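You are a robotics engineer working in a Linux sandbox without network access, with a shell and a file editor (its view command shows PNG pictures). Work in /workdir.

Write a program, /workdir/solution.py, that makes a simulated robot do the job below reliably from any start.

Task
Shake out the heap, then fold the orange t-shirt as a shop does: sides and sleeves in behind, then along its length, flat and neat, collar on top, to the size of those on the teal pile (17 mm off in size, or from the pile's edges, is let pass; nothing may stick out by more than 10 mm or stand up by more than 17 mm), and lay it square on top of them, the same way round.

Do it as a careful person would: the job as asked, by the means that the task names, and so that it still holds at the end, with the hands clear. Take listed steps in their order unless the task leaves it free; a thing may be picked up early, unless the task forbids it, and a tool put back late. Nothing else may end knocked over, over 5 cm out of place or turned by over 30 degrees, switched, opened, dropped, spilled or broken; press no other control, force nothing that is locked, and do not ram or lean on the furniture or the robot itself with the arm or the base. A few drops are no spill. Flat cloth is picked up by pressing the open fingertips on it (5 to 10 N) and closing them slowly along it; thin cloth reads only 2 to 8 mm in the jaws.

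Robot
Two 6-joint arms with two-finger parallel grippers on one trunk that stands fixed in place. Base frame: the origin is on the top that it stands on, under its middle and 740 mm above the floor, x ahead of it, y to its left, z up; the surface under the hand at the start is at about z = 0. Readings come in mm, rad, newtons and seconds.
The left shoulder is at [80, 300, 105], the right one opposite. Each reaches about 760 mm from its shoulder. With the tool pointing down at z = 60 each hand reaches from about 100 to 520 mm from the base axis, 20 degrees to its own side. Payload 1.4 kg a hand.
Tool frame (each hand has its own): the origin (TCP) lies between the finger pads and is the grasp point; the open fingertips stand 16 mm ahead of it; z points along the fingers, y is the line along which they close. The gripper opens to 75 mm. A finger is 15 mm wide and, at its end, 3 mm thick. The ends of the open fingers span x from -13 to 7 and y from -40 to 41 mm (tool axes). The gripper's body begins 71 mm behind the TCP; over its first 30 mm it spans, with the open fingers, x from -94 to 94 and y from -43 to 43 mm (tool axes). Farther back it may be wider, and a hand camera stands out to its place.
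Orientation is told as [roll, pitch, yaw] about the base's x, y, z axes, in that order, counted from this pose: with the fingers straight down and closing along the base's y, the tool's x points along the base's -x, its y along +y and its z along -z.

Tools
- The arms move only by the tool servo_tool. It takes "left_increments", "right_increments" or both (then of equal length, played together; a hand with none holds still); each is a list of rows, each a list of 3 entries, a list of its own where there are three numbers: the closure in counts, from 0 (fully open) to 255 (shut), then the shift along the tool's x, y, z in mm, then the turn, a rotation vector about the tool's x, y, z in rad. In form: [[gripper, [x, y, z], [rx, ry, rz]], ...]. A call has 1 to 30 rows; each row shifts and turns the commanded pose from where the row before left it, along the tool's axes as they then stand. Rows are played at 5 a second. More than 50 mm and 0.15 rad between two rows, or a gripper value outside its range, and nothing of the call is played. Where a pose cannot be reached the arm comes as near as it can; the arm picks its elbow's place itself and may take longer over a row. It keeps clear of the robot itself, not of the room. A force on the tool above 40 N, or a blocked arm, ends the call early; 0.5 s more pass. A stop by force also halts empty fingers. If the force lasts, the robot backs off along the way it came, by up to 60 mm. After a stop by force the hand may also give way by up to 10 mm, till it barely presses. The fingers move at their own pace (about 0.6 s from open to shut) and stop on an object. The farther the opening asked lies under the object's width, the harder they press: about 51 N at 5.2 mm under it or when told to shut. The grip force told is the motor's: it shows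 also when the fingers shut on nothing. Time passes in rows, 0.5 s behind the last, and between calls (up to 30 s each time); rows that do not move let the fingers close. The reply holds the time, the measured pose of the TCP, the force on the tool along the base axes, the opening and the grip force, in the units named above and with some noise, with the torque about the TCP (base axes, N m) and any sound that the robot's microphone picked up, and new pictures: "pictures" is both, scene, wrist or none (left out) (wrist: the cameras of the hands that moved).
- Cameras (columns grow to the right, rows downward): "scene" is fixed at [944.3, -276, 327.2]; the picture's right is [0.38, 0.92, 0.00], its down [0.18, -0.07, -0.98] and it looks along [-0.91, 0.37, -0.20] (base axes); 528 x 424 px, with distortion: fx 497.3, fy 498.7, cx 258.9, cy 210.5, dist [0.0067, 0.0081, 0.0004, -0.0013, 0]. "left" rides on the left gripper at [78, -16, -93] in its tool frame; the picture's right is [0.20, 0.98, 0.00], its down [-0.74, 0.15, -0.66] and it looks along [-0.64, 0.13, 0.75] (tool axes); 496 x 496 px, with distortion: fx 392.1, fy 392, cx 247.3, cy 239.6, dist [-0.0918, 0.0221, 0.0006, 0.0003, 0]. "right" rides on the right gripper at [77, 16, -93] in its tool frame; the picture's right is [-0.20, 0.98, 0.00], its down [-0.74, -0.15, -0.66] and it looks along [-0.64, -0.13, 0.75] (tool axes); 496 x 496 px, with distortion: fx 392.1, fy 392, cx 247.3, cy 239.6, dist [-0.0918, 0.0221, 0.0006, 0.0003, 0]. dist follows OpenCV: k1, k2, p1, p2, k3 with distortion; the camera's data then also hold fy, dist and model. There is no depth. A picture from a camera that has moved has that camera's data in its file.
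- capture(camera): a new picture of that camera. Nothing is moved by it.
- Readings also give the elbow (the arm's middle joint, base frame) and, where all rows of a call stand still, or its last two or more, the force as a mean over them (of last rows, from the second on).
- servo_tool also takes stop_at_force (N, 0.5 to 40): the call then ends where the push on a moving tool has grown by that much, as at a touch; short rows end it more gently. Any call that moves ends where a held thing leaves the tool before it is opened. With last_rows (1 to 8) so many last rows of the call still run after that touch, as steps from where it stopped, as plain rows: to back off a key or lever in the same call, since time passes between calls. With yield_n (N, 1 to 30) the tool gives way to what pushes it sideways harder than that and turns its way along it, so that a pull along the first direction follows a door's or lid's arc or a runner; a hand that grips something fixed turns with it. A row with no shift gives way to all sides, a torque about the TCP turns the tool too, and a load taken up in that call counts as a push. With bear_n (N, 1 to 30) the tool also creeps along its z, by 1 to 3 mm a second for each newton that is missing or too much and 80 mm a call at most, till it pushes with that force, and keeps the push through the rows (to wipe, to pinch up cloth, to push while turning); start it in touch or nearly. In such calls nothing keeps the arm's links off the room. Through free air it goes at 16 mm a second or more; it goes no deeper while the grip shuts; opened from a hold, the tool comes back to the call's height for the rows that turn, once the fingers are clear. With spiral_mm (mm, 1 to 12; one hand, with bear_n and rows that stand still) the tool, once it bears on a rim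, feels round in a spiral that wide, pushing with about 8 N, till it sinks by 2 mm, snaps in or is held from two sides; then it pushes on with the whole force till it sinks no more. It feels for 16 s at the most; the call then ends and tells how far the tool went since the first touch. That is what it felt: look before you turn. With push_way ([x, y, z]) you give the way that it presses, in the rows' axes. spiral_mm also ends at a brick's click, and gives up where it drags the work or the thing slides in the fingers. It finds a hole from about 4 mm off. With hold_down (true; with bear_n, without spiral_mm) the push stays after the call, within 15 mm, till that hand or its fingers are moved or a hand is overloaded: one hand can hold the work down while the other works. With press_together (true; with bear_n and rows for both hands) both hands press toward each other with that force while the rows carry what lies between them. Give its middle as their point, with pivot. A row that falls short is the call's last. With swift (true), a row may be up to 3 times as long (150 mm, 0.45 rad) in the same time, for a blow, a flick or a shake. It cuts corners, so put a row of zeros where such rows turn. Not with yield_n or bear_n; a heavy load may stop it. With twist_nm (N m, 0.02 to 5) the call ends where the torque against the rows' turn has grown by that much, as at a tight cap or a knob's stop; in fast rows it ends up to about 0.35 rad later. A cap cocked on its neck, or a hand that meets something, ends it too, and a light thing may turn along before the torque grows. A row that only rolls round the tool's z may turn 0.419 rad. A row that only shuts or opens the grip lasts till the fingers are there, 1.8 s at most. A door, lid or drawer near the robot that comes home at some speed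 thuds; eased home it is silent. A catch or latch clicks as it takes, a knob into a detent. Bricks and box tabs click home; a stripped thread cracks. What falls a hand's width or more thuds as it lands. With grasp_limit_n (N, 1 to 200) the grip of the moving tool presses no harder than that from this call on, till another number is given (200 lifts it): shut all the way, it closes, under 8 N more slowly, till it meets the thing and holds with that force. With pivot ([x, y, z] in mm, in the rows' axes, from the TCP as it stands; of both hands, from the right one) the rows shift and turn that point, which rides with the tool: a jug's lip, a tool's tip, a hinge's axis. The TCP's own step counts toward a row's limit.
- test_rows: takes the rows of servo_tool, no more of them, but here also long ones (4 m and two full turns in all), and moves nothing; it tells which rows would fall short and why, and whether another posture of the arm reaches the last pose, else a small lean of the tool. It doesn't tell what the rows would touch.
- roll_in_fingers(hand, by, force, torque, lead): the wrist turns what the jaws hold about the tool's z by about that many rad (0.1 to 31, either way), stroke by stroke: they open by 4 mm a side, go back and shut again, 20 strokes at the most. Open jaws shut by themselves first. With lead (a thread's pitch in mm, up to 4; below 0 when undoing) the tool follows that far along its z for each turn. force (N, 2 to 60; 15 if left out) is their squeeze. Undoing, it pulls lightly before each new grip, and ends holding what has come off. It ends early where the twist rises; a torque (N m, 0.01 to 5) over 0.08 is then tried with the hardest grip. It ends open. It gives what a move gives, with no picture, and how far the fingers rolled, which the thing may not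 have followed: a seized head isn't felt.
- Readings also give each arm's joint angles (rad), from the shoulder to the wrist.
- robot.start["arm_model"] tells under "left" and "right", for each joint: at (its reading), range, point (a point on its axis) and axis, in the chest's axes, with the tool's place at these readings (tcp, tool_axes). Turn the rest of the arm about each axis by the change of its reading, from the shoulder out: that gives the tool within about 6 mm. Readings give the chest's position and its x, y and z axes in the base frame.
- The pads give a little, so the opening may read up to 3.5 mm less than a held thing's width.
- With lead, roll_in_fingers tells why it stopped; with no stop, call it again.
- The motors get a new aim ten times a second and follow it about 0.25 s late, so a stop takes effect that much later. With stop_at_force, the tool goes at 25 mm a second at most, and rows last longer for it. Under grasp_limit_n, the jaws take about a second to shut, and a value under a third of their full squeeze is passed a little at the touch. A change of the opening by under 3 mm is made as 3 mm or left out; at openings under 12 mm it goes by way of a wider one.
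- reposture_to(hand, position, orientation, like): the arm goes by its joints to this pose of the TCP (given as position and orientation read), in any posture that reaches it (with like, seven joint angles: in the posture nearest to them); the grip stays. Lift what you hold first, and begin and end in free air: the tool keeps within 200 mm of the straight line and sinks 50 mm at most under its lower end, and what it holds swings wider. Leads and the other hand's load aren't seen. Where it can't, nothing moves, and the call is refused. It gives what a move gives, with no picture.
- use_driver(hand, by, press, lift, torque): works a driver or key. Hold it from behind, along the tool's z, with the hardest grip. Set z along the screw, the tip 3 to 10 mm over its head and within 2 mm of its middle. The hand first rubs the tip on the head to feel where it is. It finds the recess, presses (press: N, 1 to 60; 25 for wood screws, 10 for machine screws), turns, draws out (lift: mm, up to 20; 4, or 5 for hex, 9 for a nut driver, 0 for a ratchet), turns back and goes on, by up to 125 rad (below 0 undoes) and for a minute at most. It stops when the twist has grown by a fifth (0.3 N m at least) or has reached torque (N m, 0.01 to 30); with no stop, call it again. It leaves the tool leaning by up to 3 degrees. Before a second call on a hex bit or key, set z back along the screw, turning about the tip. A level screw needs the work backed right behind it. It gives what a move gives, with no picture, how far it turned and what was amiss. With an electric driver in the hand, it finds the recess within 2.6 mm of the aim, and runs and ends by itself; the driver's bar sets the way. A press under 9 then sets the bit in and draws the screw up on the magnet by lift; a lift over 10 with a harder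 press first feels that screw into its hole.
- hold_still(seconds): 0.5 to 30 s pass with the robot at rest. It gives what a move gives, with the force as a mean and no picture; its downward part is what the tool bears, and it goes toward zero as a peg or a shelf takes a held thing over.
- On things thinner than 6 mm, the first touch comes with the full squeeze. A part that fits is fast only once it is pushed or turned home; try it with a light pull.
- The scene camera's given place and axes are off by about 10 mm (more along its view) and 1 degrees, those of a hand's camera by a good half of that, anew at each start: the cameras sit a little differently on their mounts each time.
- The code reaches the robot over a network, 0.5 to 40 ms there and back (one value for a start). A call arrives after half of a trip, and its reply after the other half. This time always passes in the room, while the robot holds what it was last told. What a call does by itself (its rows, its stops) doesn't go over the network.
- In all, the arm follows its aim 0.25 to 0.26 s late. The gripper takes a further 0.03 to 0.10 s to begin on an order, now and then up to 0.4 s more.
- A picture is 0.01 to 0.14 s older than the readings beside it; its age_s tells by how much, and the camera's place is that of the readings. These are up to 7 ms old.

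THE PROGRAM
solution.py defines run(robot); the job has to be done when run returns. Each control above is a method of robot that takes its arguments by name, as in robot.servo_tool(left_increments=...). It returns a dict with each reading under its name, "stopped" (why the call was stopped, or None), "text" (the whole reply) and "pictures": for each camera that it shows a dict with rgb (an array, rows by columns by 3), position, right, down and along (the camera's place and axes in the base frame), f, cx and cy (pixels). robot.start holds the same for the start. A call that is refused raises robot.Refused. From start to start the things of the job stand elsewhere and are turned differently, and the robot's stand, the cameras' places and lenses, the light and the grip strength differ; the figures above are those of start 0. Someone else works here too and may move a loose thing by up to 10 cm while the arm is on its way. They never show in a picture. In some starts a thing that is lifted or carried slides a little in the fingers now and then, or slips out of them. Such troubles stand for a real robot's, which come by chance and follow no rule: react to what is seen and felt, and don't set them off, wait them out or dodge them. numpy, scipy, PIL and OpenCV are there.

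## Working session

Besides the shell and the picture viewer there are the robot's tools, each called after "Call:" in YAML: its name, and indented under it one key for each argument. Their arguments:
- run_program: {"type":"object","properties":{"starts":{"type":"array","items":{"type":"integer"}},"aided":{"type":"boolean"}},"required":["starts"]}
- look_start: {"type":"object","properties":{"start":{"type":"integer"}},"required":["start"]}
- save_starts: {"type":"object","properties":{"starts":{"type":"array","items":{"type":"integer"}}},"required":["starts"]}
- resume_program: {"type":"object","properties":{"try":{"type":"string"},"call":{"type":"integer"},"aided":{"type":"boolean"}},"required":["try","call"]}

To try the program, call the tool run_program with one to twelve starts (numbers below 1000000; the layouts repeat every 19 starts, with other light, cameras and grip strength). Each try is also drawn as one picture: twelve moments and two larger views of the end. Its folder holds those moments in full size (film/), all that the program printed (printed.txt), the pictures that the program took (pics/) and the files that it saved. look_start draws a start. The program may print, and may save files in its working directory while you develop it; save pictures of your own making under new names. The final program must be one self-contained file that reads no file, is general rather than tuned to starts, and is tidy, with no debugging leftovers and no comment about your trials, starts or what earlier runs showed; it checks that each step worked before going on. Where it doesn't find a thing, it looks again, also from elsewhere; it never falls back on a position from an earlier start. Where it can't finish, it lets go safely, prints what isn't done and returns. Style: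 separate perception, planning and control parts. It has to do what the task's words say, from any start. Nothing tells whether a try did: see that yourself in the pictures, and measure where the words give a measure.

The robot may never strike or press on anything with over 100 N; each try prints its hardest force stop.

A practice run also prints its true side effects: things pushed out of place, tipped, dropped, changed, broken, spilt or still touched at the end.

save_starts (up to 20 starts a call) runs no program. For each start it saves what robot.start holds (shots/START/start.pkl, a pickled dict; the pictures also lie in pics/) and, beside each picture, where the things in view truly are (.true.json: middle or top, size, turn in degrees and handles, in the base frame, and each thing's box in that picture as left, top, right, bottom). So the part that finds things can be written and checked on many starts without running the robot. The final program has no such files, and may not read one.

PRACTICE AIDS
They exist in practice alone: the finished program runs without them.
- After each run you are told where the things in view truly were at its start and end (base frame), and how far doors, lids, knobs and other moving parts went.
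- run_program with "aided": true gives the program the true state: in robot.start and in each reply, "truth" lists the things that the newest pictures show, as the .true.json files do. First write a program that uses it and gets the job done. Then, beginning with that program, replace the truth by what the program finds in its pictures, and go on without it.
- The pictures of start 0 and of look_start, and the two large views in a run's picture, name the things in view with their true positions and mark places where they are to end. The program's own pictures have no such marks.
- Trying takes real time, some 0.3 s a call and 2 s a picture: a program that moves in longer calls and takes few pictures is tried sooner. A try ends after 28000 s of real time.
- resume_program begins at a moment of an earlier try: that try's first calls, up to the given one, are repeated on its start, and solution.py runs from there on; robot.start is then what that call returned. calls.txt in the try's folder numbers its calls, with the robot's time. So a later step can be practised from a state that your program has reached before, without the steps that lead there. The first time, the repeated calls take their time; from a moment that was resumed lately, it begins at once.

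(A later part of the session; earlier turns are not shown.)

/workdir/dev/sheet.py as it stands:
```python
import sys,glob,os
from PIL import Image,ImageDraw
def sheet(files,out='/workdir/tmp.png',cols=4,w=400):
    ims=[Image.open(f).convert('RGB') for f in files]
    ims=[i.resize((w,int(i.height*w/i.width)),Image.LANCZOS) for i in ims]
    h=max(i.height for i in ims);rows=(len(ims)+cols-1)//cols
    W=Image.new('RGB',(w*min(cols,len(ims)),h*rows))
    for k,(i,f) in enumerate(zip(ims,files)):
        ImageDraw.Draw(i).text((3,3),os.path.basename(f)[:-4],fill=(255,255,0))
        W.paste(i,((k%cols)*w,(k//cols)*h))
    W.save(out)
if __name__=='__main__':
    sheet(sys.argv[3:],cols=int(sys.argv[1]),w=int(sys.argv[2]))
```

Call:
run_program:
  starts: [2,6,1,14]
  aided: true

```text
start 2: the program ran to its end; ended at 61 s after 32 calls; force stops 0; side effects: none; picture: runs/010_start2/film.png
truly, at the start (base frame, mm): orange t-shirt middle [288.0, -26.0, 2.0], its own corners (two of the hem, then the upper outer ends) [[514.0, 147.0, 2.0], [524.0, -186.0, 2.0], [181.0, -282.0, 3.0], [166.0, 223.0, 3.0]], the middle of its top edge [85.0, -32.0, 2.0], 100% lying open; folded teal t-shirt middle [337.0, 416.0, 31.0], turned 76.0 degrees; folded teal t-shirt middle [328.0, 416.0, 10.0], turned 73.0 degrees
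truly, at the end (base frame, mm): orange t-shirt middle [310.0, -19.0, 8.0], its own corners (two of the hem, then the upper outer ends) [[542.0, 74.0, 7.0], [484.0, -177.0, 3.0], [221.0, -32.0, 34.0], [277.0, 6.0, 23.0]], the middle of its top edge [107.0, -28.0, 2.0], 56% lying open; folded teal t-shirt middle [337.0, 416.0, 31.0], turned 76.0 degrees; folded teal t-shirt middle [328.0, 416.0, 10.0], turned 73.0 degrees

start 6: the program ran to its end; ended at 67 s after 33 calls; force stops 0; side effects: none; picture: runs/010_start6/film.png
truly, at the start (base frame, mm): orange t-shirt middle [297.0, -73.0, 2.0], its own corners (two of the hem, then the upper outer ends) [[528.0, 94.0, 2.0], [529.0, -239.0, 2.0], [183.0, -326.0, 3.0], [181.0, 179.0, 3.0]], the middle of its top edge [94.0, -74.0, 2.0], 100% lying open; folded teal t-shirt middle [396.0, 424.0, 31.0], turned 89.0 degrees; folded teal t-shirt middle [386.0, 422.0, 10.0], turned 87.0 degrees
truly, at the end (base frame, mm): orange t-shirt middle [307.0, -12.0, 9.0], its own corners (two of the hem, then the upper outer ends) [[492.0, 137.0, 2.0], [528.0, -97.0, 7.0], [217.0, -2.0, 39.0], [204.0, -7.0, 24.0]], the middle of its top edge [105.0, -17.0, 2.0], 52% lying open; folded teal t-shirt middle [396.0, 424.0, 31.0], turned 89.0 degrees; folded teal t-shirt middle [386.0, 422.0, 10.0], turned 87.0 degrees

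start 1: the program ran to its end; ended at 57 s after 32 calls; force stops 0; side effects: none; picture: runs/010_start1/film.png
truly, at the start (base frame, mm): orange t-shirt middle [302.0, -85.0, 2.0], its own corners (two of the hem, then the upper outer ends) [[525.0, 92.0, 2.0], [541.0, -241.0, 2.0], [199.0, -343.0, 3.0], [175.0, 161.0, 3.0]], the middle of its top edge [99.0, -95.0, 2.0], 100% lying open; folded teal t-shirt middle [360.0, 358.0, 31.0], turned 72.0 degrees; folded teal t-shirt middle [350.0, 356.0, 10.0], turned 69.0 degrees
truly, at the end (base frame, mm): orange t-shirt middle [309.0, -106.0, 5.0], its own corners (two of the hem, then the upper outer ends) [[534.0, 3.0, 6.0], [546.0, -228.0, 2.0], [205.0, -334.0, 2.0], [251.0, -72.0, 33.0]], the middle of its top edge [105.0, -86.0, 2.0], 79% lying open; folded teal t-shirt middle [360.0, 358.0, 31.0], turned 72.0 degrees; folded teal t-shirt middle [350.0, 356.0, 10.0], turned 69.0 degrees

start 14: the program ran to its end; ended at 30 s after 16 calls; force stops 0; side effects: none; picture: runs/010_start14/film.png
truly, at the start (base frame, mm): orange t-shirt middle [334.0, -156.0, 2.0], its own corners (two of the hem, then the upper outer ends) [[558.0, 21.0, 2.0], [573.0, -312.0, 2.0], [231.0, -414.0, 3.0], [208.0, 91.0, 3.0]], the middle of its top edge [131.0, -165.0, 2.0], 100% lying open; folded teal t-shirt middle [386.0, 287.0, 31.0], turned 98.0 degrees; folded teal t-shirt middle [375.0, 277.0, 10.0], turned 95.0 degrees
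truly, at the end (base frame, mm): orange t-shirt middle [344.0, -170.0, 5.0], its own corners (two of the hem, then the upper outer ends) [[569.0, -21.0, 17.0], [570.0, -312.0, 2.0], [229.0, -400.0, 2.0], [303.0, -130.0, 27.0]], the middle of its top edge [142.0, -153.0, 2.0], 82% lying open; folded teal t-shirt middle [386.0, 287.0, 31.0], turned 98.0 degrees; folded teal t-shirt middle [375.0, 277.0, 10.0], turned 95.0 degrees
```

```bash
cd /workdir; python3 dev/sheet.py 4 450 runs/010_start{2,6,1,14}/m1.png runs/010_start{2,6,1}/m2.png; grep -v "park\|look_from" runs/010_start2/log.txt | cut -c1-250; grep -v "park\|look_from" runs/010_start6/log.txt | cut -c1-250
```

```text
m1 plan cost 71.3844478089596
  [2] travel<pinch       t=4.7 real=3 l aim[209.4 206.6  57.1] off[ 1.5 -1.2  2.5] z[   0   -1 -100] F[ 0.2 -0.1  0.5] w=36.0 
  [2] travel<pinch       t=4.7 real=3 r aim[490.4 143.9  57.1] off[-2.9 -0.6  3.2] z[ 65  15 -74] F[0.1 1.6 1.2] w=36.0 
  [3] follow<pinch       t=5.8 real=4 l aim[209.3 206.6  15.7] off[ 1.4 -0.9  1.4] z[-10   6 -99] F[-1.4  0.7  0.5] w=36.0 
  [3] follow<pinch       t=5.8 real=4 r aim[490.4 143.7  16.2] off[-1.  -1.   3.2] z[ 60  15 -79] F[-0.9 -1.1 -0.2] w=36.0 
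  [4] pinch<side         t=6.7 real=8 l aim[211.1 205.5   6.2] off[0. 0. 0.] z[-12   6 -99] F[ 0.  -0.2  6.1] w=36.0 FAIL None ['left hand out of reach, approached as far as the arm can: row 2 (row 2: the arm would meet the other arm; short by 8.0 mm
  [4] pinch<side         t=6.7 real=8 r aim[488.5 143.2   6.5] off[0. 0. 0.] z[ 58  14 -80] F[-1.3 -1.1  1.3] w=36.0 FAIL None ['left hand out of reach, approached as far as the arm can: row 2 (row 2: the arm would meet the other arm; short by 8.0 mm
   landed left [ 1.6 -1. ] tipz 6.2 level -0.005
   landed right [-1.8 -1.4] tipz 6.5 level 0.09
  [5] pinch<side         t=8.0 real=15 l aim[204.5 188.5  -4.2] off[ 6.5 15.   9.5] z[-11   6 -99] F[ 1.3  0.3 14.7] w=29.9 FAIL None ['right hand out of reach, approached as far as the arm can: row 1 (row 1: the arm would meet the other arm; short b
  [5] pinch<side         t=8.0 real=15 r aim[490.4 144.8   5.5] off[0. 0. 0.] z[ 59  15 -79] F[-0.7  0.3  3.8] w=29.9 FAIL None ['right hand out of reach, approached as far as the arm can: row 1 (row 1: the arm would meet the other arm; short by 42.0
   shift {'left': array([ 9.1, 13.4]), 'right': array([ 1.3, 19.6])} miss 2.9419690848529334 False
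m1 pinched own [[438, 171, 2], [438, -162, 2], [92, -249, 2], [91, 254, 2]] neck [3. 3.] top 8.0 open 1.0 {}
  [6] follow<side        t=10.0 real=26 l aim[214.8  83.8 102.5] off[ 7.1 19.9 -6.5] z[ -7 -43 -90] F[-0.5  0.7 -0.7] w=1.7 
  [6] follow<side        t=10.0 real=26 r aim[491.9  99.2  47. ] off[ -4.3  -2.  -24.3] z[ 48  11 -87] F[1.5 1.5 0. ] w=0.0 
m1 top own [[435, 186, 2], [446, -146, 2], [100, -238, 2], [146, 166, 71]] neck [12. 14.] top 102.0 open 0.94 {}
  [7] follow<side        t=12.0 real=37 l aim[218.6 -35.8  13.9] off[ 6.5 13.7 -2.1] z[ -1 -56 -83] F[0.3 1.  3.1] w=1.7 
  [7] follow<side        t=12.0 real=37 r aim[493.3  53.7  13.9] off[-4.7  1.2 -8.7] z[ 50  16 -85] F[0.7 0.7 1.2] w=0.0 
m1 over own [[444, 121, 7], [447, -146, 1], [101, -238, 2], [147, 34, 23]] neck [12. 12.] top 36.0 open 0.81 {}
  [8] release<side       t=13.1 real=42 l aim[218.6 -35.8  13.9] off[5.7 7.6 3.6] z[ -2 -59 -81] F[-0.9  1.1  3.7] w=27.5 
  [8] release<side       t=13.1 real=42 r aim[493.3  53.7  13.9] off[-2.5  3.7 -7.6] z[ 51  17 -84] F[1.1 1.1 3. ] w=27.9 
  [9] follow<release     t=14.3 real=48 l aim[218.6 -22.   74.7] off[ 8.3 12.9 -5.7] z[ 17 -62 -77] F[ 1.  -0.5 -0.2] w=27.5 
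  [9] follow<release     t=14.3 real=48 r aim[480.1  49.6  74.7] off[ -4.1  -0.7 -21.4] z[ 53  14 -84] F[2.4 1.9 1.4] w=27.9 
m1 own [[451, 107, 8], [447, -148, 1], [100, -238, 2], [189, 44, 25]] neck [17. 14.] top 30.0 open 0.8 {}
m2 plan cost 147.23952012236134
  [18] travel<pinch       t=33.6 real=64 r aim[ 242.2 -249.3   57.1] off[-1.9 -4.4  3.1] z[  7   7 -99] F[ 0.5  0.9 -0.1] w=36.0 
  [18] travel<pinch       t=33.6 real=64 l aim[ 518.  -167.5   56.9] off[6.2 8.4 0. ] z[ 82  -7 -56] F[-1.8  1.8  0. ] w=36.0 
  [19] follow<pinch       t=34.6 real=65 r aim[ 242.1 -249.2   16. ] off[-3.4 -2.6  4.9] z[  -1   -1 -100] F[-0.7 -0.2  0.7] w=36.0 
  [19] follow<pinch       t=34.6 real=65 l aim[ 517.3 -166.9   17.2] off[ 5.9 14.3 -4.4] z[ 73 -13 -67] F[ 0.3 -1.4  0.2] w=36.0 
  [20] pinch<side         t=35.8 real=69 r aim[ 244.8 -245.4   -3.1] off[-7.5 -5.   8.4] z[  -7   -3 -100] F[ 0.8 -1.5  3.9] w=36.0 
  [20] pinch<side         t=35.8 real=69 l aim[ 494.4 -158.9  -38.5] off[26.6 -1.8 43.8] z[ 69 -20 -70] F[ 0.  -1.5  9.6] w=36.0 
   landed right [-4.9 -1.3] tipz 5.3 level 0.013
   landed left [3.1 7. ] tipz 5.3 level -0.162
  [21] pinch<side         t=37.7 real=79 r aim[ 234.9 -230.7   -3.1] off[-3.3 -8.9  8.8] z[  -6   -5 -100] F[ 0.5 -0.6  4.4] w=2.0 
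  [21] pinch<side         t=37.7 real=79 l aim[ 495.5 -144.1  -36.2] off[25.4 -9.6 39.1] z[ 67 -18 -72] F[0.1 0.  6.2] w=0.0 
   shift {'right': array([ 4.6, -4. ]), 'left': array([  0.5, -11. ])} miss 10.856997556521426 True
m2 pinched own [[441, 83, 7], [425, -182, 3], [100, -251, 7], [176, 23, 25]] neck [ 3. -6.] top 31.0 open 0.8 {}
  [22] follow<side        t=40.1 real=90 r aim[ 226.9 -117.9  104.1] off[-1.5 -5.8 -1.6] z[ -8  25 -97] F[-0.7 -0.8 -1.2] w=2.0 
  [22] follow<side        t=40.1 real=90 l aim[ 519.4 -113.6   42.8] off[  4.9  15.8 -14. ] z[ 60 -12 -79] F[-2.4  2.3  0.3] w=0.0 
m2 top own [[442, 85, 7], [413, -181, 4], [119, -140, 82], [176, 22, 25]] neck [ 6. -9.] top 110.0 open 0.66 {}
  [23] follow<side        t=42.4 real=103 r aim[222.3   3.8  14. ] off[-2.  -2.8  5. ] z[ -6  63 -77] F[ 0.7 -0.7  1. ] w=1.7 
  [23] follow<side        t=42.4 real=103 l aim[517.8 -73.6  14. ] off[ 6.7 14.3 -7.5] z[ 57   0 -82] F[-2.4  2.9 -0.9] w=0.0 
m2 over own [[442, 84, 7], [383, -165, 7], [125, -7, 25], [174, 22, 24]] neck [ 5. -9.] top 45.0 open 0.56 {}
  [24] release<side       t=44.0 real=109 r aim[222.3   3.8  14. ] off[-4.7  1.   8.3] z[ -8  65 -76] F[ 0.  -0.6  4.2] w=27.5 
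  [24] release<side       t=44.0 real=109 l aim[517.8 -73.6  14. ] off[ 7.5 14.9 -6.9] z[ 57   0 -82] F[ 0.8 -0.5  0.5] w=27.9 
  [25] follow<release     t=45.2 real=115 r aim[223.2 -12.3  73.1] off[-5.5 -2.5 -8.1] z[ -2  66 -76] F[-0.3 -0.3 -0.7] w=27.9 
  [25] follow<release     t=45.2 real=115 l aim[503.4 -73.5  74.4] off[  8.   18.  -21.1] z[ 59   0 -81] F[ 3.1 -1.6  1. ] w=27.9 
m2 own [[445, 76, 7], [378, -172, 3], [120, -18, 34], [178, 18, 23]] neck [ 7. -9.] top 44.0 open 0.56 {}
m1 plan cost 104.28413388281086
  [2] travel<pinch       t=5.8 real=4 l aim[216.4 169.2  57.4] off[-0.6  0.8  1.2] z[ 23 -12 -96] F[ 1.1 -0.4  0.4] w=36.1 
  [2] travel<pinch       t=5.8 real=4 r aim[506.   92.5  56.9] off[-0.5  3.2 19.5] z[ 62 -11 -78] F[0.5 0.3 0.8] w=36.1 
  [3] follow<pinch       t=6.8 real=5 l aim[216.5 168.9  16. ] off[ 1.3 -1.3  3.3] z[ 19  -9 -98] F[0.3 0.2 0.2] w=36.1 
  [3] follow<pinch       t=6.8 real=5 r aim[505.9  92.3  15.9] off[-3.5  0.   3.4] z[ 49  -8 -87] F[0.  1.1 0.7] w=36.1 
  [4] pinch<side         t=8.0 real=11 l aim[209.3 176.7  -3.8] off[ 5.2 -6.7  7.2] z[ 19  -7 -98] F[0.8 1.  6.9] w=35.8 
  [4] pinch<side         t=8.0 real=11 r aim[493.7  88.8 -33.1] off[12.6  3.9 41.4] z[ 51  -9 -86] F[-1.9 -0.9  7.3] w=36.1 
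   landed left [-1.8  0.5] tipz 3.3 level 0.023
   landed right [ 0.3 -0.4] tipz 8.3 level -0.066
  [5] pinch<side         t=10.2 real=23 l aim[199.5 163.5  -3.9] off[ 9.3 -1.4  7.1] z[ 19  -8 -98] F[1.4 1.1 5.7] w=2.0 
  [5] pinch<side         t=10.2 real=23 r aim[494.3  72.4 -32.1] off[12.8 11.3 40.5] z[ 51 -14 -85] F[-0.4  2.4  5.5] w=0.0 
   shift {'left': array([4. , 7.2]), 'right': array([0.7, 9.1])} miss 3.803876786846889 True
m1 pinched own [[438, 174, 2], [441, -157, 2], [94, -238, 3], [102, 248, 5]] neck [ 8. 14.] top 16.0 open 1.0 {}
  [6] follow<side        t=12.4 real=35 l aim[212.9 224.1   8. ] off[ 0.5 -2.1 -0.2] z[ 14  45 -88] F[ 0.  -0.2  2.4] w=1.7 
  [6] follow<side        t=12.4 real=35 r aim[511.5 133.7   8. ] off[ 4.6  2.  15.4] z[ 46  20 -86] F[-2.2 -3.8  2. ] w=0.0 
m1 dragged own [[434, 153, 3], [431, -175, 2], [89, -257, 2], [97, 236, 13]] neck [ 2. -5.] top 22.0 open 1.0 {}
  [7] follow<side        t=14.8 real=45 l aim[209.   96.1 122.2] off[ 2.8  7.5 -3.3] z[ 20 -16 -97] F[-0.5  1.9 -1.1] w=2.0 
  [7] follow<side        t=14.8 real=45 r aim[510.1  87.1  52.9] off[ -3.2  -0.7 -10.3] z[ 46   4 -89] F[-2.  -0.9 -0.9] w=0.0 
m1 top own [[419, 163, 3], [432, -170, 2], [88, -256, 2], [109, 130, 117]] neck [ 2. -3.] top 128.0 open 0.92 {}
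  [8] follow<side        t=16.9 real=54 l aim[205.2 -32.   14. ] off[3.5 4.1 2.1] z[ 21 -49 -84] F[-1.   2.  -0.4] w=2.0 
  [8] follow<side        t=16.9 real=54 r aim[508.7  40.5  14. ] off[-1.6  1.1 -4.7] z[ 46  10 -88] F[ 1.5  1.8 -0.6] w=0.0 
m1 over own [[395, 148, 5], [432, -170, 2], [88, -256, 2], [107, -7, 29]] neck [ 2. -3.] top 54.0 open 0.79 {}
  [9] release<side       t=18.1 real=58 l aim[205.2 -32.   14. ] off[2.9 4.1 1.2] z[ 21 -49 -85] F[-0.5 -0.2  0.8] w=27.7 
  [9] release<side       t=18.1 real=58 r aim[508.7  40.5  14. ] off[ 0.2  2.9 -2.7] z[ 47  11 -87] F[0.8 1.7 0.8] w=28.0 
  [10] follow<release     t=19.2 real=63 l aim[200.  -19.7  75.2] off[ 2.4  2.  -6.4] z[ 20 -48 -85] F[ 0.  -0.1 -1.1] w=28.0 
  [10] follow<release     t=19.2 real=63 r aim[496.9  37.7  75.9] off[ -0.9  -1.5 -12.1] z[ 46  10 -88] F[ 0.3  0.6 -1.4] w=28.0 
m1 own [[395, 145, 3], [432, -169, 2], [88, -254, 2], [113, -10, 32]] neck [ 3. -2.] top 49.0 open 0.79 {}
m2 plan cost 140.01581473570852
  [19] travel<pinch       t=40.2 real=80 r aim[ 214.5 -252.9   57.5] off[-0.2 -0.6  1.7] z[   1    2 -100] F[ 0.2 -0.2  0.2] w=35.6 
  [19] travel<pinch       t=40.2 real=80 l aim[ 503.9 -185.1   56.8] off[-1.6 -1.3  2. ] z[ 73 -21 -65] F[ 0.9 -2.3  0.2] w=36.1 
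  [20] follow<pinch       t=41.2 real=81 r aim[ 214.7 -253.    16.3] off[ 0.9 -1.2  3.7] z[  -9   -4 -100] F[-0.1  0.   0.5] w=35.6 
  [20] follow<pinch       t=41.2 real=81 l aim[ 504.2 -184.9   15.8] off[ 0.5  4.2 -4.8] z[ 65 -22 -73] F[-0.2  0.7  0.4] w=36.1 
  [21] pinch<side         t=42.6 real=87 r aim[ 221.3 -247.6   -4.1] off[-4.3 -4.1  9.2] z[-12  -5 -99] F[0.5 0.4 8.2] w=35.6 
  [21] pinch<side         t=42.6 real=87 l aim[ 486.1 -168.6  -39.8] off[ 22.6 -25.4  61.3] z[ 65 -29 -70] F[-1.9  1.6  5.9] w=35.8 
   landed right [2.7 0.9] tipz 5.2 level 0.027
   landed left [ 5.  -8.1] tipz 21.5 level -0.2
  [22] pinch<side         t=44.6 real=98 r aim[ 213.3 -231.2   -4.7] off[ -3.5 -10.   10.9] z[-14 -10 -98] F[-0.2 -1.9  9.1] w=2.0 
  [22] pinch<side         t=44.6 real=98 l aim[ 487.4 -152.8  -37.6] off[ 14.8 -23.3  41.3] z[ 62 -23 -75] F[-0.9  0.   4.9] w=0.0 
   shift {'right': array([ 1.9, -4.8]), 'left': array([-7.2,  0.1])} miss 6.068126838577871 True
m2 pinched own [[393, 149, 3], [422, -172, 3], [96, -251, 9], [113, -15, 32]] neck [  2. -12.] top 47.0 open 0.78 {}
  [23] follow<side        t=46.8 real=108 r aim[ 214.5 -110.5   90.6] off[-1.2 -7.2 -1.1] z[-10  40 -91] F[-0.1  0.3 -0.4] w=1.7 
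  [23] follow<side        t=46.8 real=108 l aim[ 504.4 -116.2   48. ] off[ -3.5   0.6 -11.7] z[ 54 -15 -83] F[-1.   1.  -0.3] w=0.0 
m2 top own [[393, 149, 3], [425, -171, 6], [120, -137, 71], [113, -15, 32]] neck [  2. -11.] top 96.0 open 0.66 {}
  [24] follow<side        t=49.0 real=121 r aim[219.1  20.3  14.1] off[ 0.1 -0.2  5.1] z[  0  37 -93] F[-1.5 -1.7  1. ] w=1.7 
  [24] follow<side        t=49.0 real=121 l aim[506.5 -56.3  14. ] off[-1.2  1.1 -7.1] z[ 46 -16 -87] F[ 1.4 -1.5  1.4] w=0.0 
m2 over own [[393, 149, 3], [426, -89, 7], [114, 9, 25], [101, 8, 21]] neck [  2. -11.] top 47.0 open 0.52 {}
  [25] release<side       t=50.2 real=126 r aim[219.1  20.3  14.1] off[-0.1  1.8  5.3] z[ -1  37 -93] F[0.3 0.1 3.5] w=27.7 
  [25] release<side       t=50.2 real=126 l aim[506.5 -56.3  14. ] off[-1.4  1.4 -7.8] z[ 45 -17 -87] F[ 1.9 -1.9  1. ] w=28.0 
  [26] follow<release     t=51.4 real=132 r aim[219.2  11.5  77.6] off[ 0.9  0.4 -2.1] z[ 13  43 -89] F[1.1 0.7 0. ] w=27.7 
  [26] follow<release     t=51.4 real=132 l aim[494.9 -52.   75.7] off[ -0.3   3.1 -11.8] z[ 45 -16 -88] F[-2.4  1.4 -1. ] w=28.0 
m2 own [[389, 153, 2], [433, -80, 7], [119, 4, 39], [106, -1, 24]] neck [  8. -15.] top 50.0 open 0.52 {}
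```

View /workdir/tmp.png

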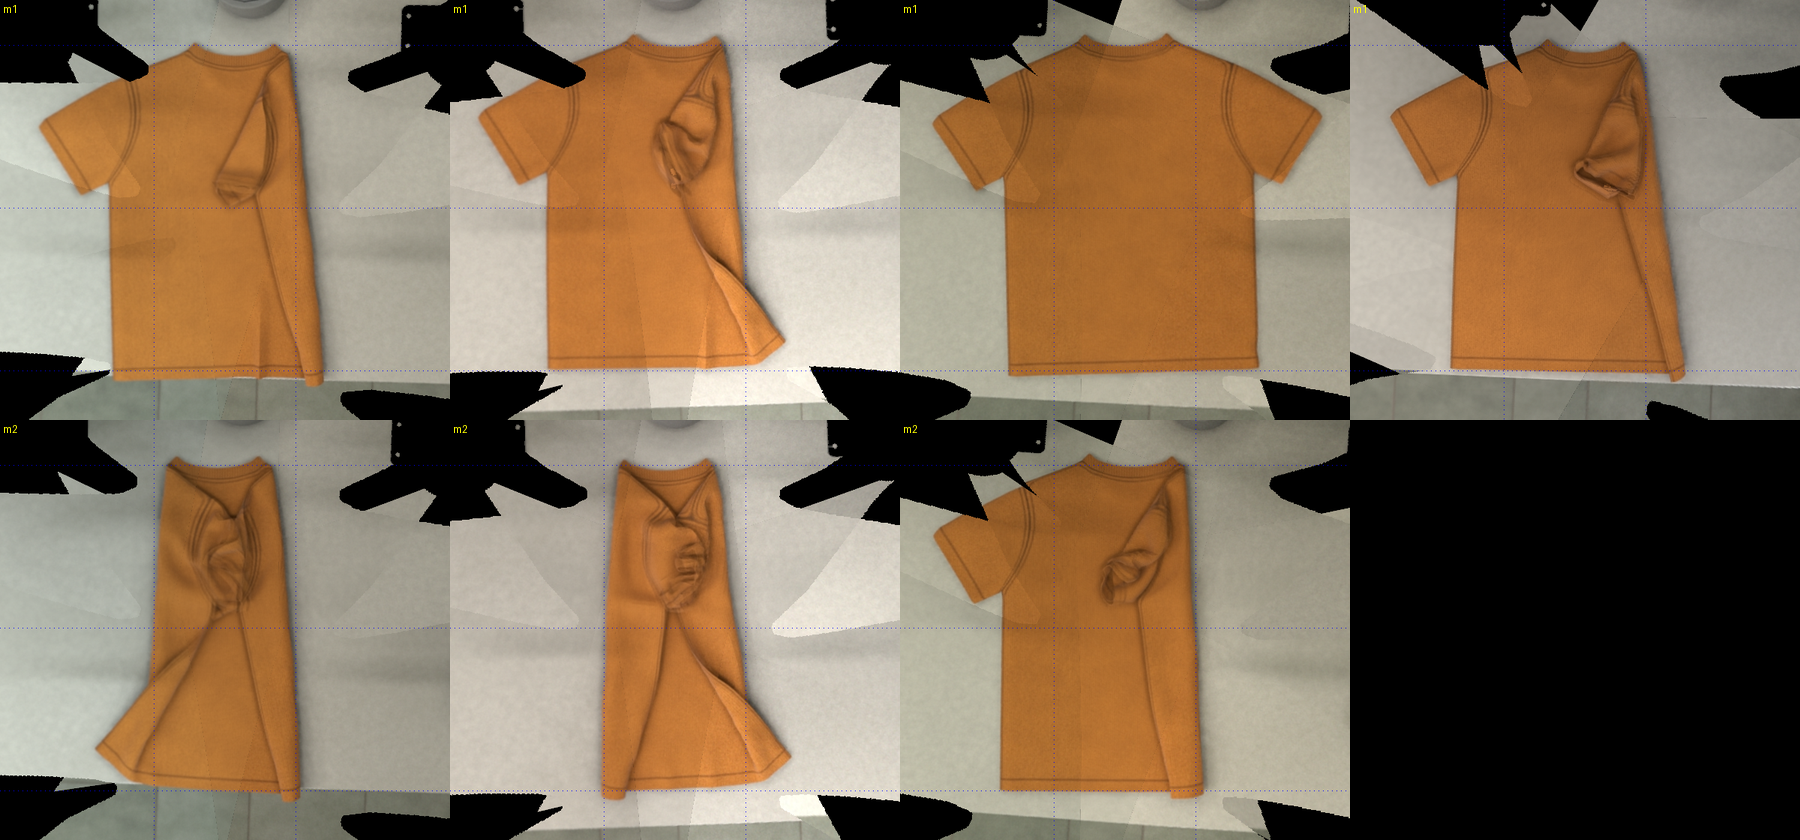

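```bash
cd /workdir; grep -v "park\|look_from" runs/010_start1/log.txt | cut -c1-200; grep -v "park\|look_from" runs/010_start14/log.txt | cut -c1-200; ls runs/010_start14/pics/*.png; python3 dev/sheet.py 4 450 runs/010_start14/pics/00{4,5,6,7,9}_left.png runs/010_start14/pics/00{6,7,9}_scene.png  runs/010_start1/pics/00{4,5,6,7}_left.png
```

```text
m1 plan cost 10.798291478808753
  [2] travel<pinch       t=3.6 real=2 l aim[503.2  89.4  57. ] off[ 0.6 -2.   2.6] z[ 18   0 -98] F[-1.9  1.5 -2.5] w=36.0 
  [3] follow<pinch       t=4.6 real=3 l aim[503.2  89.4  16. ] off[ 0.9 -3.4  1.9] z[ 11   0 -99] F[-1.5 -0.1  0.5] w=36.0 
  [4] pinch<side         t=5.7 real=6 l aim[498.8  94.7 -15.2] off[ 4.9 -5.7 17. ] z[   8    0 -100] F[ 2.4 -0.6  7. ] w=36.0 
   landed left [ 0.5 -0.4] tipz 1.8 level -0.005
  [5] pinch<side         t=7.7 real=14 l aim[499.2  77.1 -15.7] off[ 2.2  2.  17.3] z[   9    1 -100] F[-2.5  1.9  3.1] w=0.0 
   shift {'left': array([-3.3,  8.1])} miss 0.01853748711771679 True
m1 pinched own [[431, 175, 2], [440, -155, 2], [96, -248, 2], [87, 255, 1]] neck [2. 2.] top 8.0 open 1.0 {}
  [6] follow<side        t=9.7 real=20 l aim[503.8  32.6  47.6] off[1.8 0.5 5.1] z[ 15 -18 -97] F[-2.3  1.2  0.3] w=0.0 
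m1 top own [[431, 177, 2], [440, -155, 2], [96, -248, 2], [87, 255, 1]] neck [2. 2.] top 8.0 open 1.0 {}
  [7] follow<side        t=11.7 real=22 l aim[506.2 -13.8  14. ] off[-0.8  1.7  4.6] z[ 16 -23 -96] F[-1.3  0.2  1.2] w=0.0 
m1 over own [[431, 177, 2], [440, -155, 2], [96, -248, 2], [87, 255, 1]] neck [2. 2.] top 8.0 open 1.0 {}
  [8] release<side       t=12.8 real=22 l aim[506.2 -13.8  14. ] off[-0.8  1.7  4.6] z[ 16 -23 -96] F[-0.4  0.5 -0.5] w=27.9 
  [9] follow<release     t=13.9 real=24 l aim[502.3  -8.1  78. ] off[ 0.5  0.3 -2.1] z[ 23 -23 -94] F[ 1.5  1.2 -1.2] w=27.9 
m1 own [[431, 177, 2], [440, -155, 2], [96, -248, 2], [87, 255, 1]] neck [2. 2.] top 8.0 open 1.0 {}
m2 plan cost 2.251294000226283
  [18] travel<pinch       t=31.5 real=38 l aim[217.5 150.6  57. ] off[-0.7 -1.7  3.1] z[   1   -2 -100] F[0.2 0.8 0.7] w=36.0 
  [19] follow<pinch       t=32.4 real=38 l aim[217.5 150.6  16. ] off[-0.5 -1.7  3.1] z[   0   -1 -100] F[ 0.6 -0.7  0.3] w=36.0 
  [20] pinch<side         t=33.5 real=42 l aim[217.7 153.1  -3.4] off[-0.  -2.9  7.1] z[   0   -1 -100] F[-0.8 -0.9  7.2] w=36.0 
   landed left [ 0.1 -0.5] tipz 3.6 level -0.011
  [21] pinch<side         t=35.5 real=51 l aim[209.2 137.6  -3.6] off[2.  3.2 7.8] z[   1    1 -100] F[0.3 0.5 7.6] w=2.0 
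   shift {'left': array([2.1, 6.5])} miss 0.0008869758744837596 True
m2 pinched own [[434, 165, 2], [433, -166, 2], [85, -247, 2], [101, 252, 3]] neck [4. 8.] top 12.0 open 1.0 {}
  [22] follow<side        t=37.4 real=63 l aim[220.1  20.8 103. ] off[ 0.9  4.1 -0.7] z[   3   -8 -100] F[-0.5  1.9  0.1] w=2.0 
m2 top own [[435, 156, 23], [433, -166, 2], [85, -247, 2], [129, 145, 105]] neck [4. 8.] top 111.0 open 0.91 {}
  [23] follow<side        t=39.4 real=74 l aim[229.  -99.1  14. ] off[-1.8  2.9  4.4] z[   1   -2 -100] F[-0.3  1.5  0.2] w=2.0 
m2 over own [[438, 65, 6], [433, -166, 2], [85, -247, 2], [126, 14, 32]] neck [4. 8.] top 39.0 open 0.78 {}
  [24] release<side       t=40.5 real=78 l aim[229.  -99.1  14. ] off[-1.2  0.9  4.4] z[   1   -3 -100] F[-0.3  1.9  0.1] w=27.9 
  [25] follow<release     t=41.8 real=84 l aim[228.7 -98.6  79. ] off[ 0.3  1.7 -5.8] z[   3   -3 -100] F[-1.2  2.2 -1.6] w=27.9 
m2 own [[438, 65, 6], [433, -166, 2], [85, -247, 2], [150, 11, 33]] neck [4. 8.] top 36.0 open 0.79 {}
m1 plan cost 8.114569655699741
  [2] travel<pinch       t=3.5 real=2 l aim[266.2  64.8  57. ] off[3.7 1.7 1.6] z[   2   -2 -100] F[-0.2  0.4  1.5] w=36.0 
  [3] follow<pinch       t=4.4 real=3 l aim[266.2  64.8  16. ] off[3.  0.9 2.7] z[   0    0 -100] F[-0.4 -0.2  0.5] w=36.0 
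  [4] pinch<side         t=5.6 real=6 l aim[265.5  65.7  -6.4] off[ 1.8 -0.5  8.4] z[   1    0 -100] F[-0.5  1.3  6.5] w=36.0 
   landed left [1.1 0.4] tipz 2.0 level 0.006
  [5] pinch<side         t=7.5 real=16 l aim[256.6  50.4  -6.6] off[0.4 2.3 8.1] z[   0    1 -100] F[-0.6  2.1  3.6] w=1.0 
   shift {'left': array([-1.4,  3.1])} miss 0.0034458960481577594 True
m1 pinched own [[440, 166, 2], [433, -167, 2], [86, -245, 2], [100, 254, 11]] neck [ 4. 10.] top 14.0 open 1.0 {}
  [6] follow<side        t=9.5 real=31 l aim[262.9 -58.  113.3] off[1.4 3.  5.1] z[  3 -10 -99] F[-1.8  2.3 -1.6] w=1.0 
m1 top own [[438, 166, 6], [433, -167, 2], [86, -245, 2], [149, 138, 88]] neck [ 4. 10.] top 120.0 open 0.93 {}
  [7] follow<side        t=11.5 real=44 l aim[ 268.7 -168.7   14. ] off[  9.8 -17.1  11.4] z[  7 -26 -96] F[-1.7  2.6 -0.3] w=0.0 
m1 over own [[442, 123, 16], [434, -166, 2], [86, -245, 2], [159, 12, 25]] neck [7. 6.] top 38.0 open 0.84 {}
  [8] release<side       t=12.7 real=48 l aim[ 268.7 -168.7   14. ] off[  8.6 -17.5   9.4] z[  6 -26 -96] F[-1.8  3.  -0.9] w=28.1 
  [9] follow<release     t=13.8 real=53 l aim[ 268.  -164.3   78.6] off[ 12.7 -20.9  -2.5] z[ 16 -31 -94] F[-0.1 -0.5  0.7] w=28.1 
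m1 own [[447, 123, 17], [433, -167, 2], [88, -237, 2], [176, 29, 27]] neck [14. 14.] top 38.0 open 0.82 {}
runs/010_start14/pics/000_left.png
runs/010_start14/pics/000_right.png
runs/010_start14/pics/000_scene.png
runs/010_start14/pics/004_left.png
runs/010_start14/pics/006_left.png
runs/010_start14/pics/007_left.png
runs/010_start14/pics/007_scene.png
runs/010_start14/pics/008_left.png
runs/010_start14/pics/008_scene.png
runs/010_start14/pics/010_left.png
runs/010_start14/pics/010_scene.png
runs/010_start14/pics/012_left.png
runs/010_start14/pics/014_left.png
runs/010_start14/pics/016_right.png
runs/010_start14/pics/018_right.pngTraceback (most recent call last):
  File "/workdir/dev/sheet.py", line 13, in <module>
    sheet(sys.argv[3:],cols=int(sys.argv[1]),w=int(sys.argv[2]))
    ~~~~~^^^^^^^^^^^^^^^^^^^^^^^^^^^^^^^^^^^^^^^^^^^^^^^^^^^^^^^
  File "/workdir/dev/sheet.py", line 4, in sheet
    ims=[Image.open(f).convert('RGB') for f in files]
         ~~~~~~~~~~^^^
    fp = builtins.open(filename, "rb")
FileNotFoundError: [Errno 2] No such file or directory: 'runs/010_start14/pics/005_left.png'
```

View /workdir/tmp.png

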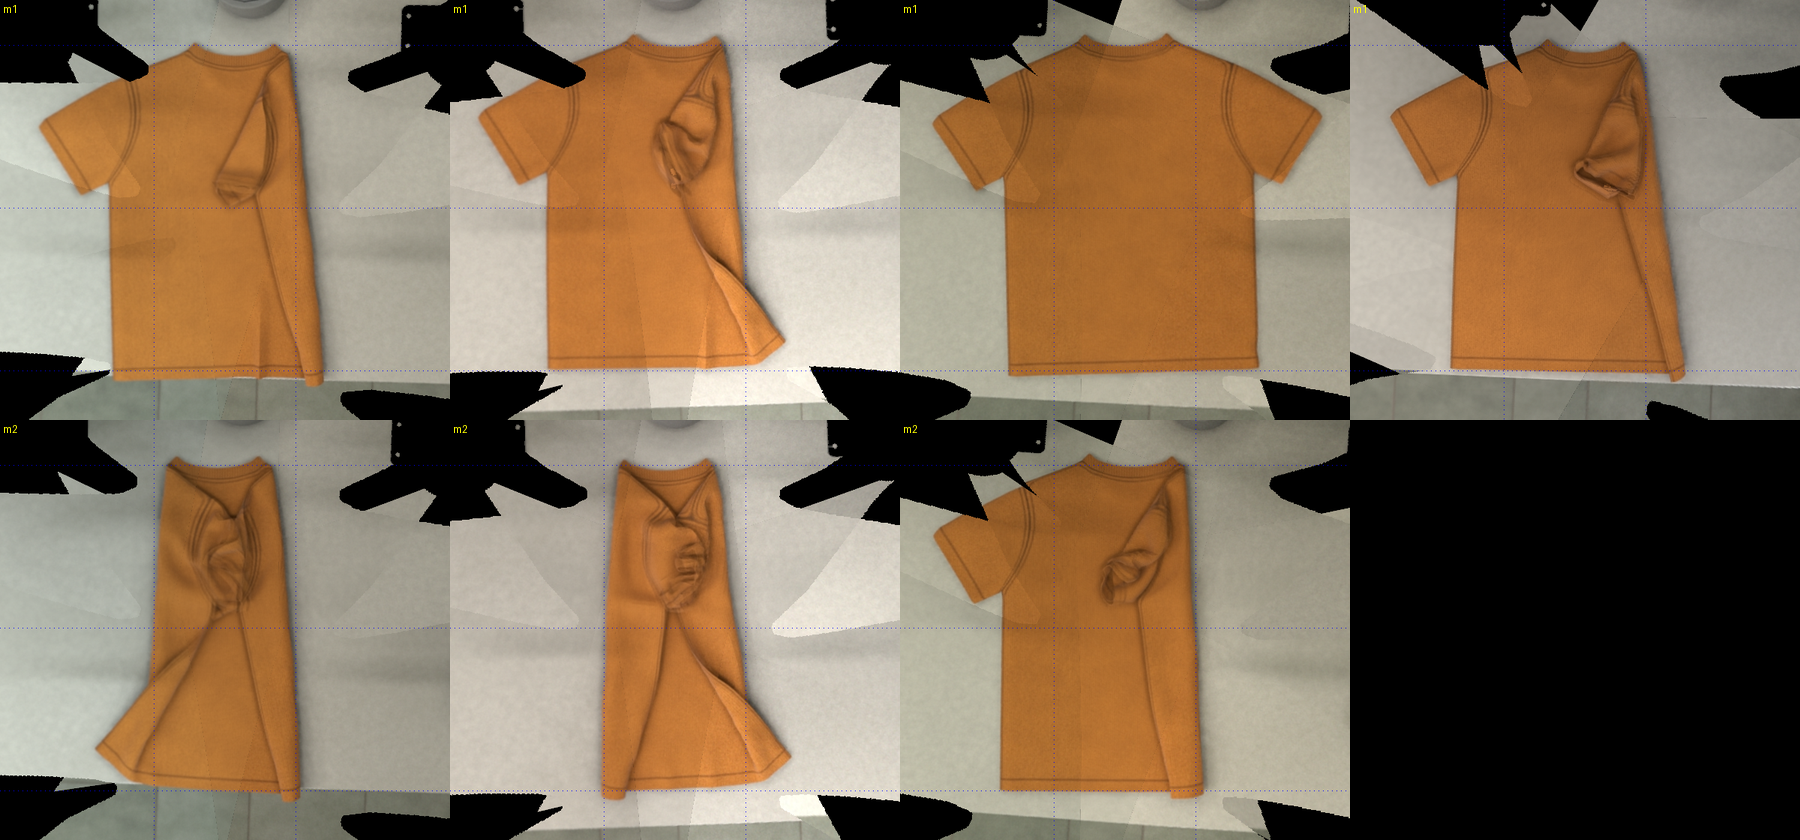

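```bash
cd /workdir; ls runs/010_start1/pics/*.png | tr '\n' ' '; python3 dev/sheet.py 4 450 runs/010_start14/pics/00{4,6,7,8}_left.png runs/010_start1/pics/00{4,6}_left.png $(ls runs/010_start1/pics/02*_left.png | head -6)
```

```text
runs/010_start1/pics/000_left.png runs/010_start1/pics/000_right.png runs/010_start1/pics/000_scene.png runs/010_start1/pics/004_left.png runs/010_start1/pics/006_left.png runs/010_start1/pics/007_left.png runs/010_start1/pics/007_scene.png runs/010_start1/pics/008_left.png runs/010_start1/pics/008_scene.png runs/010_start1/pics/010_left.png runs/010_start1/pics/010_scene.png runs/010_start1/pics/012_left.png runs/010_start1/pics/014_left.png runs/010_start1/pics/016_right.png runs/010_start1/pics/018_right.png runs/010_start1/pics/020_scene.png runs/010_start1/pics/023_left.png runs/010_start1/pics/024_left.png runs/010_start1/pics/026_left.png runs/010_start1/pics/026_scene.png runs/010_start1/pics/027_left.png runs/010_start1/pics/027_scene.png runs/010_start1/pics/029_left.png runs/010_start1/pics/029_scene.png runs/010_start1/pics/031_left.png runs/010_start1/pics/033_left.png runs/010_start1/pics/035_right.png runs/010_start1/pics/037_right.png 
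```

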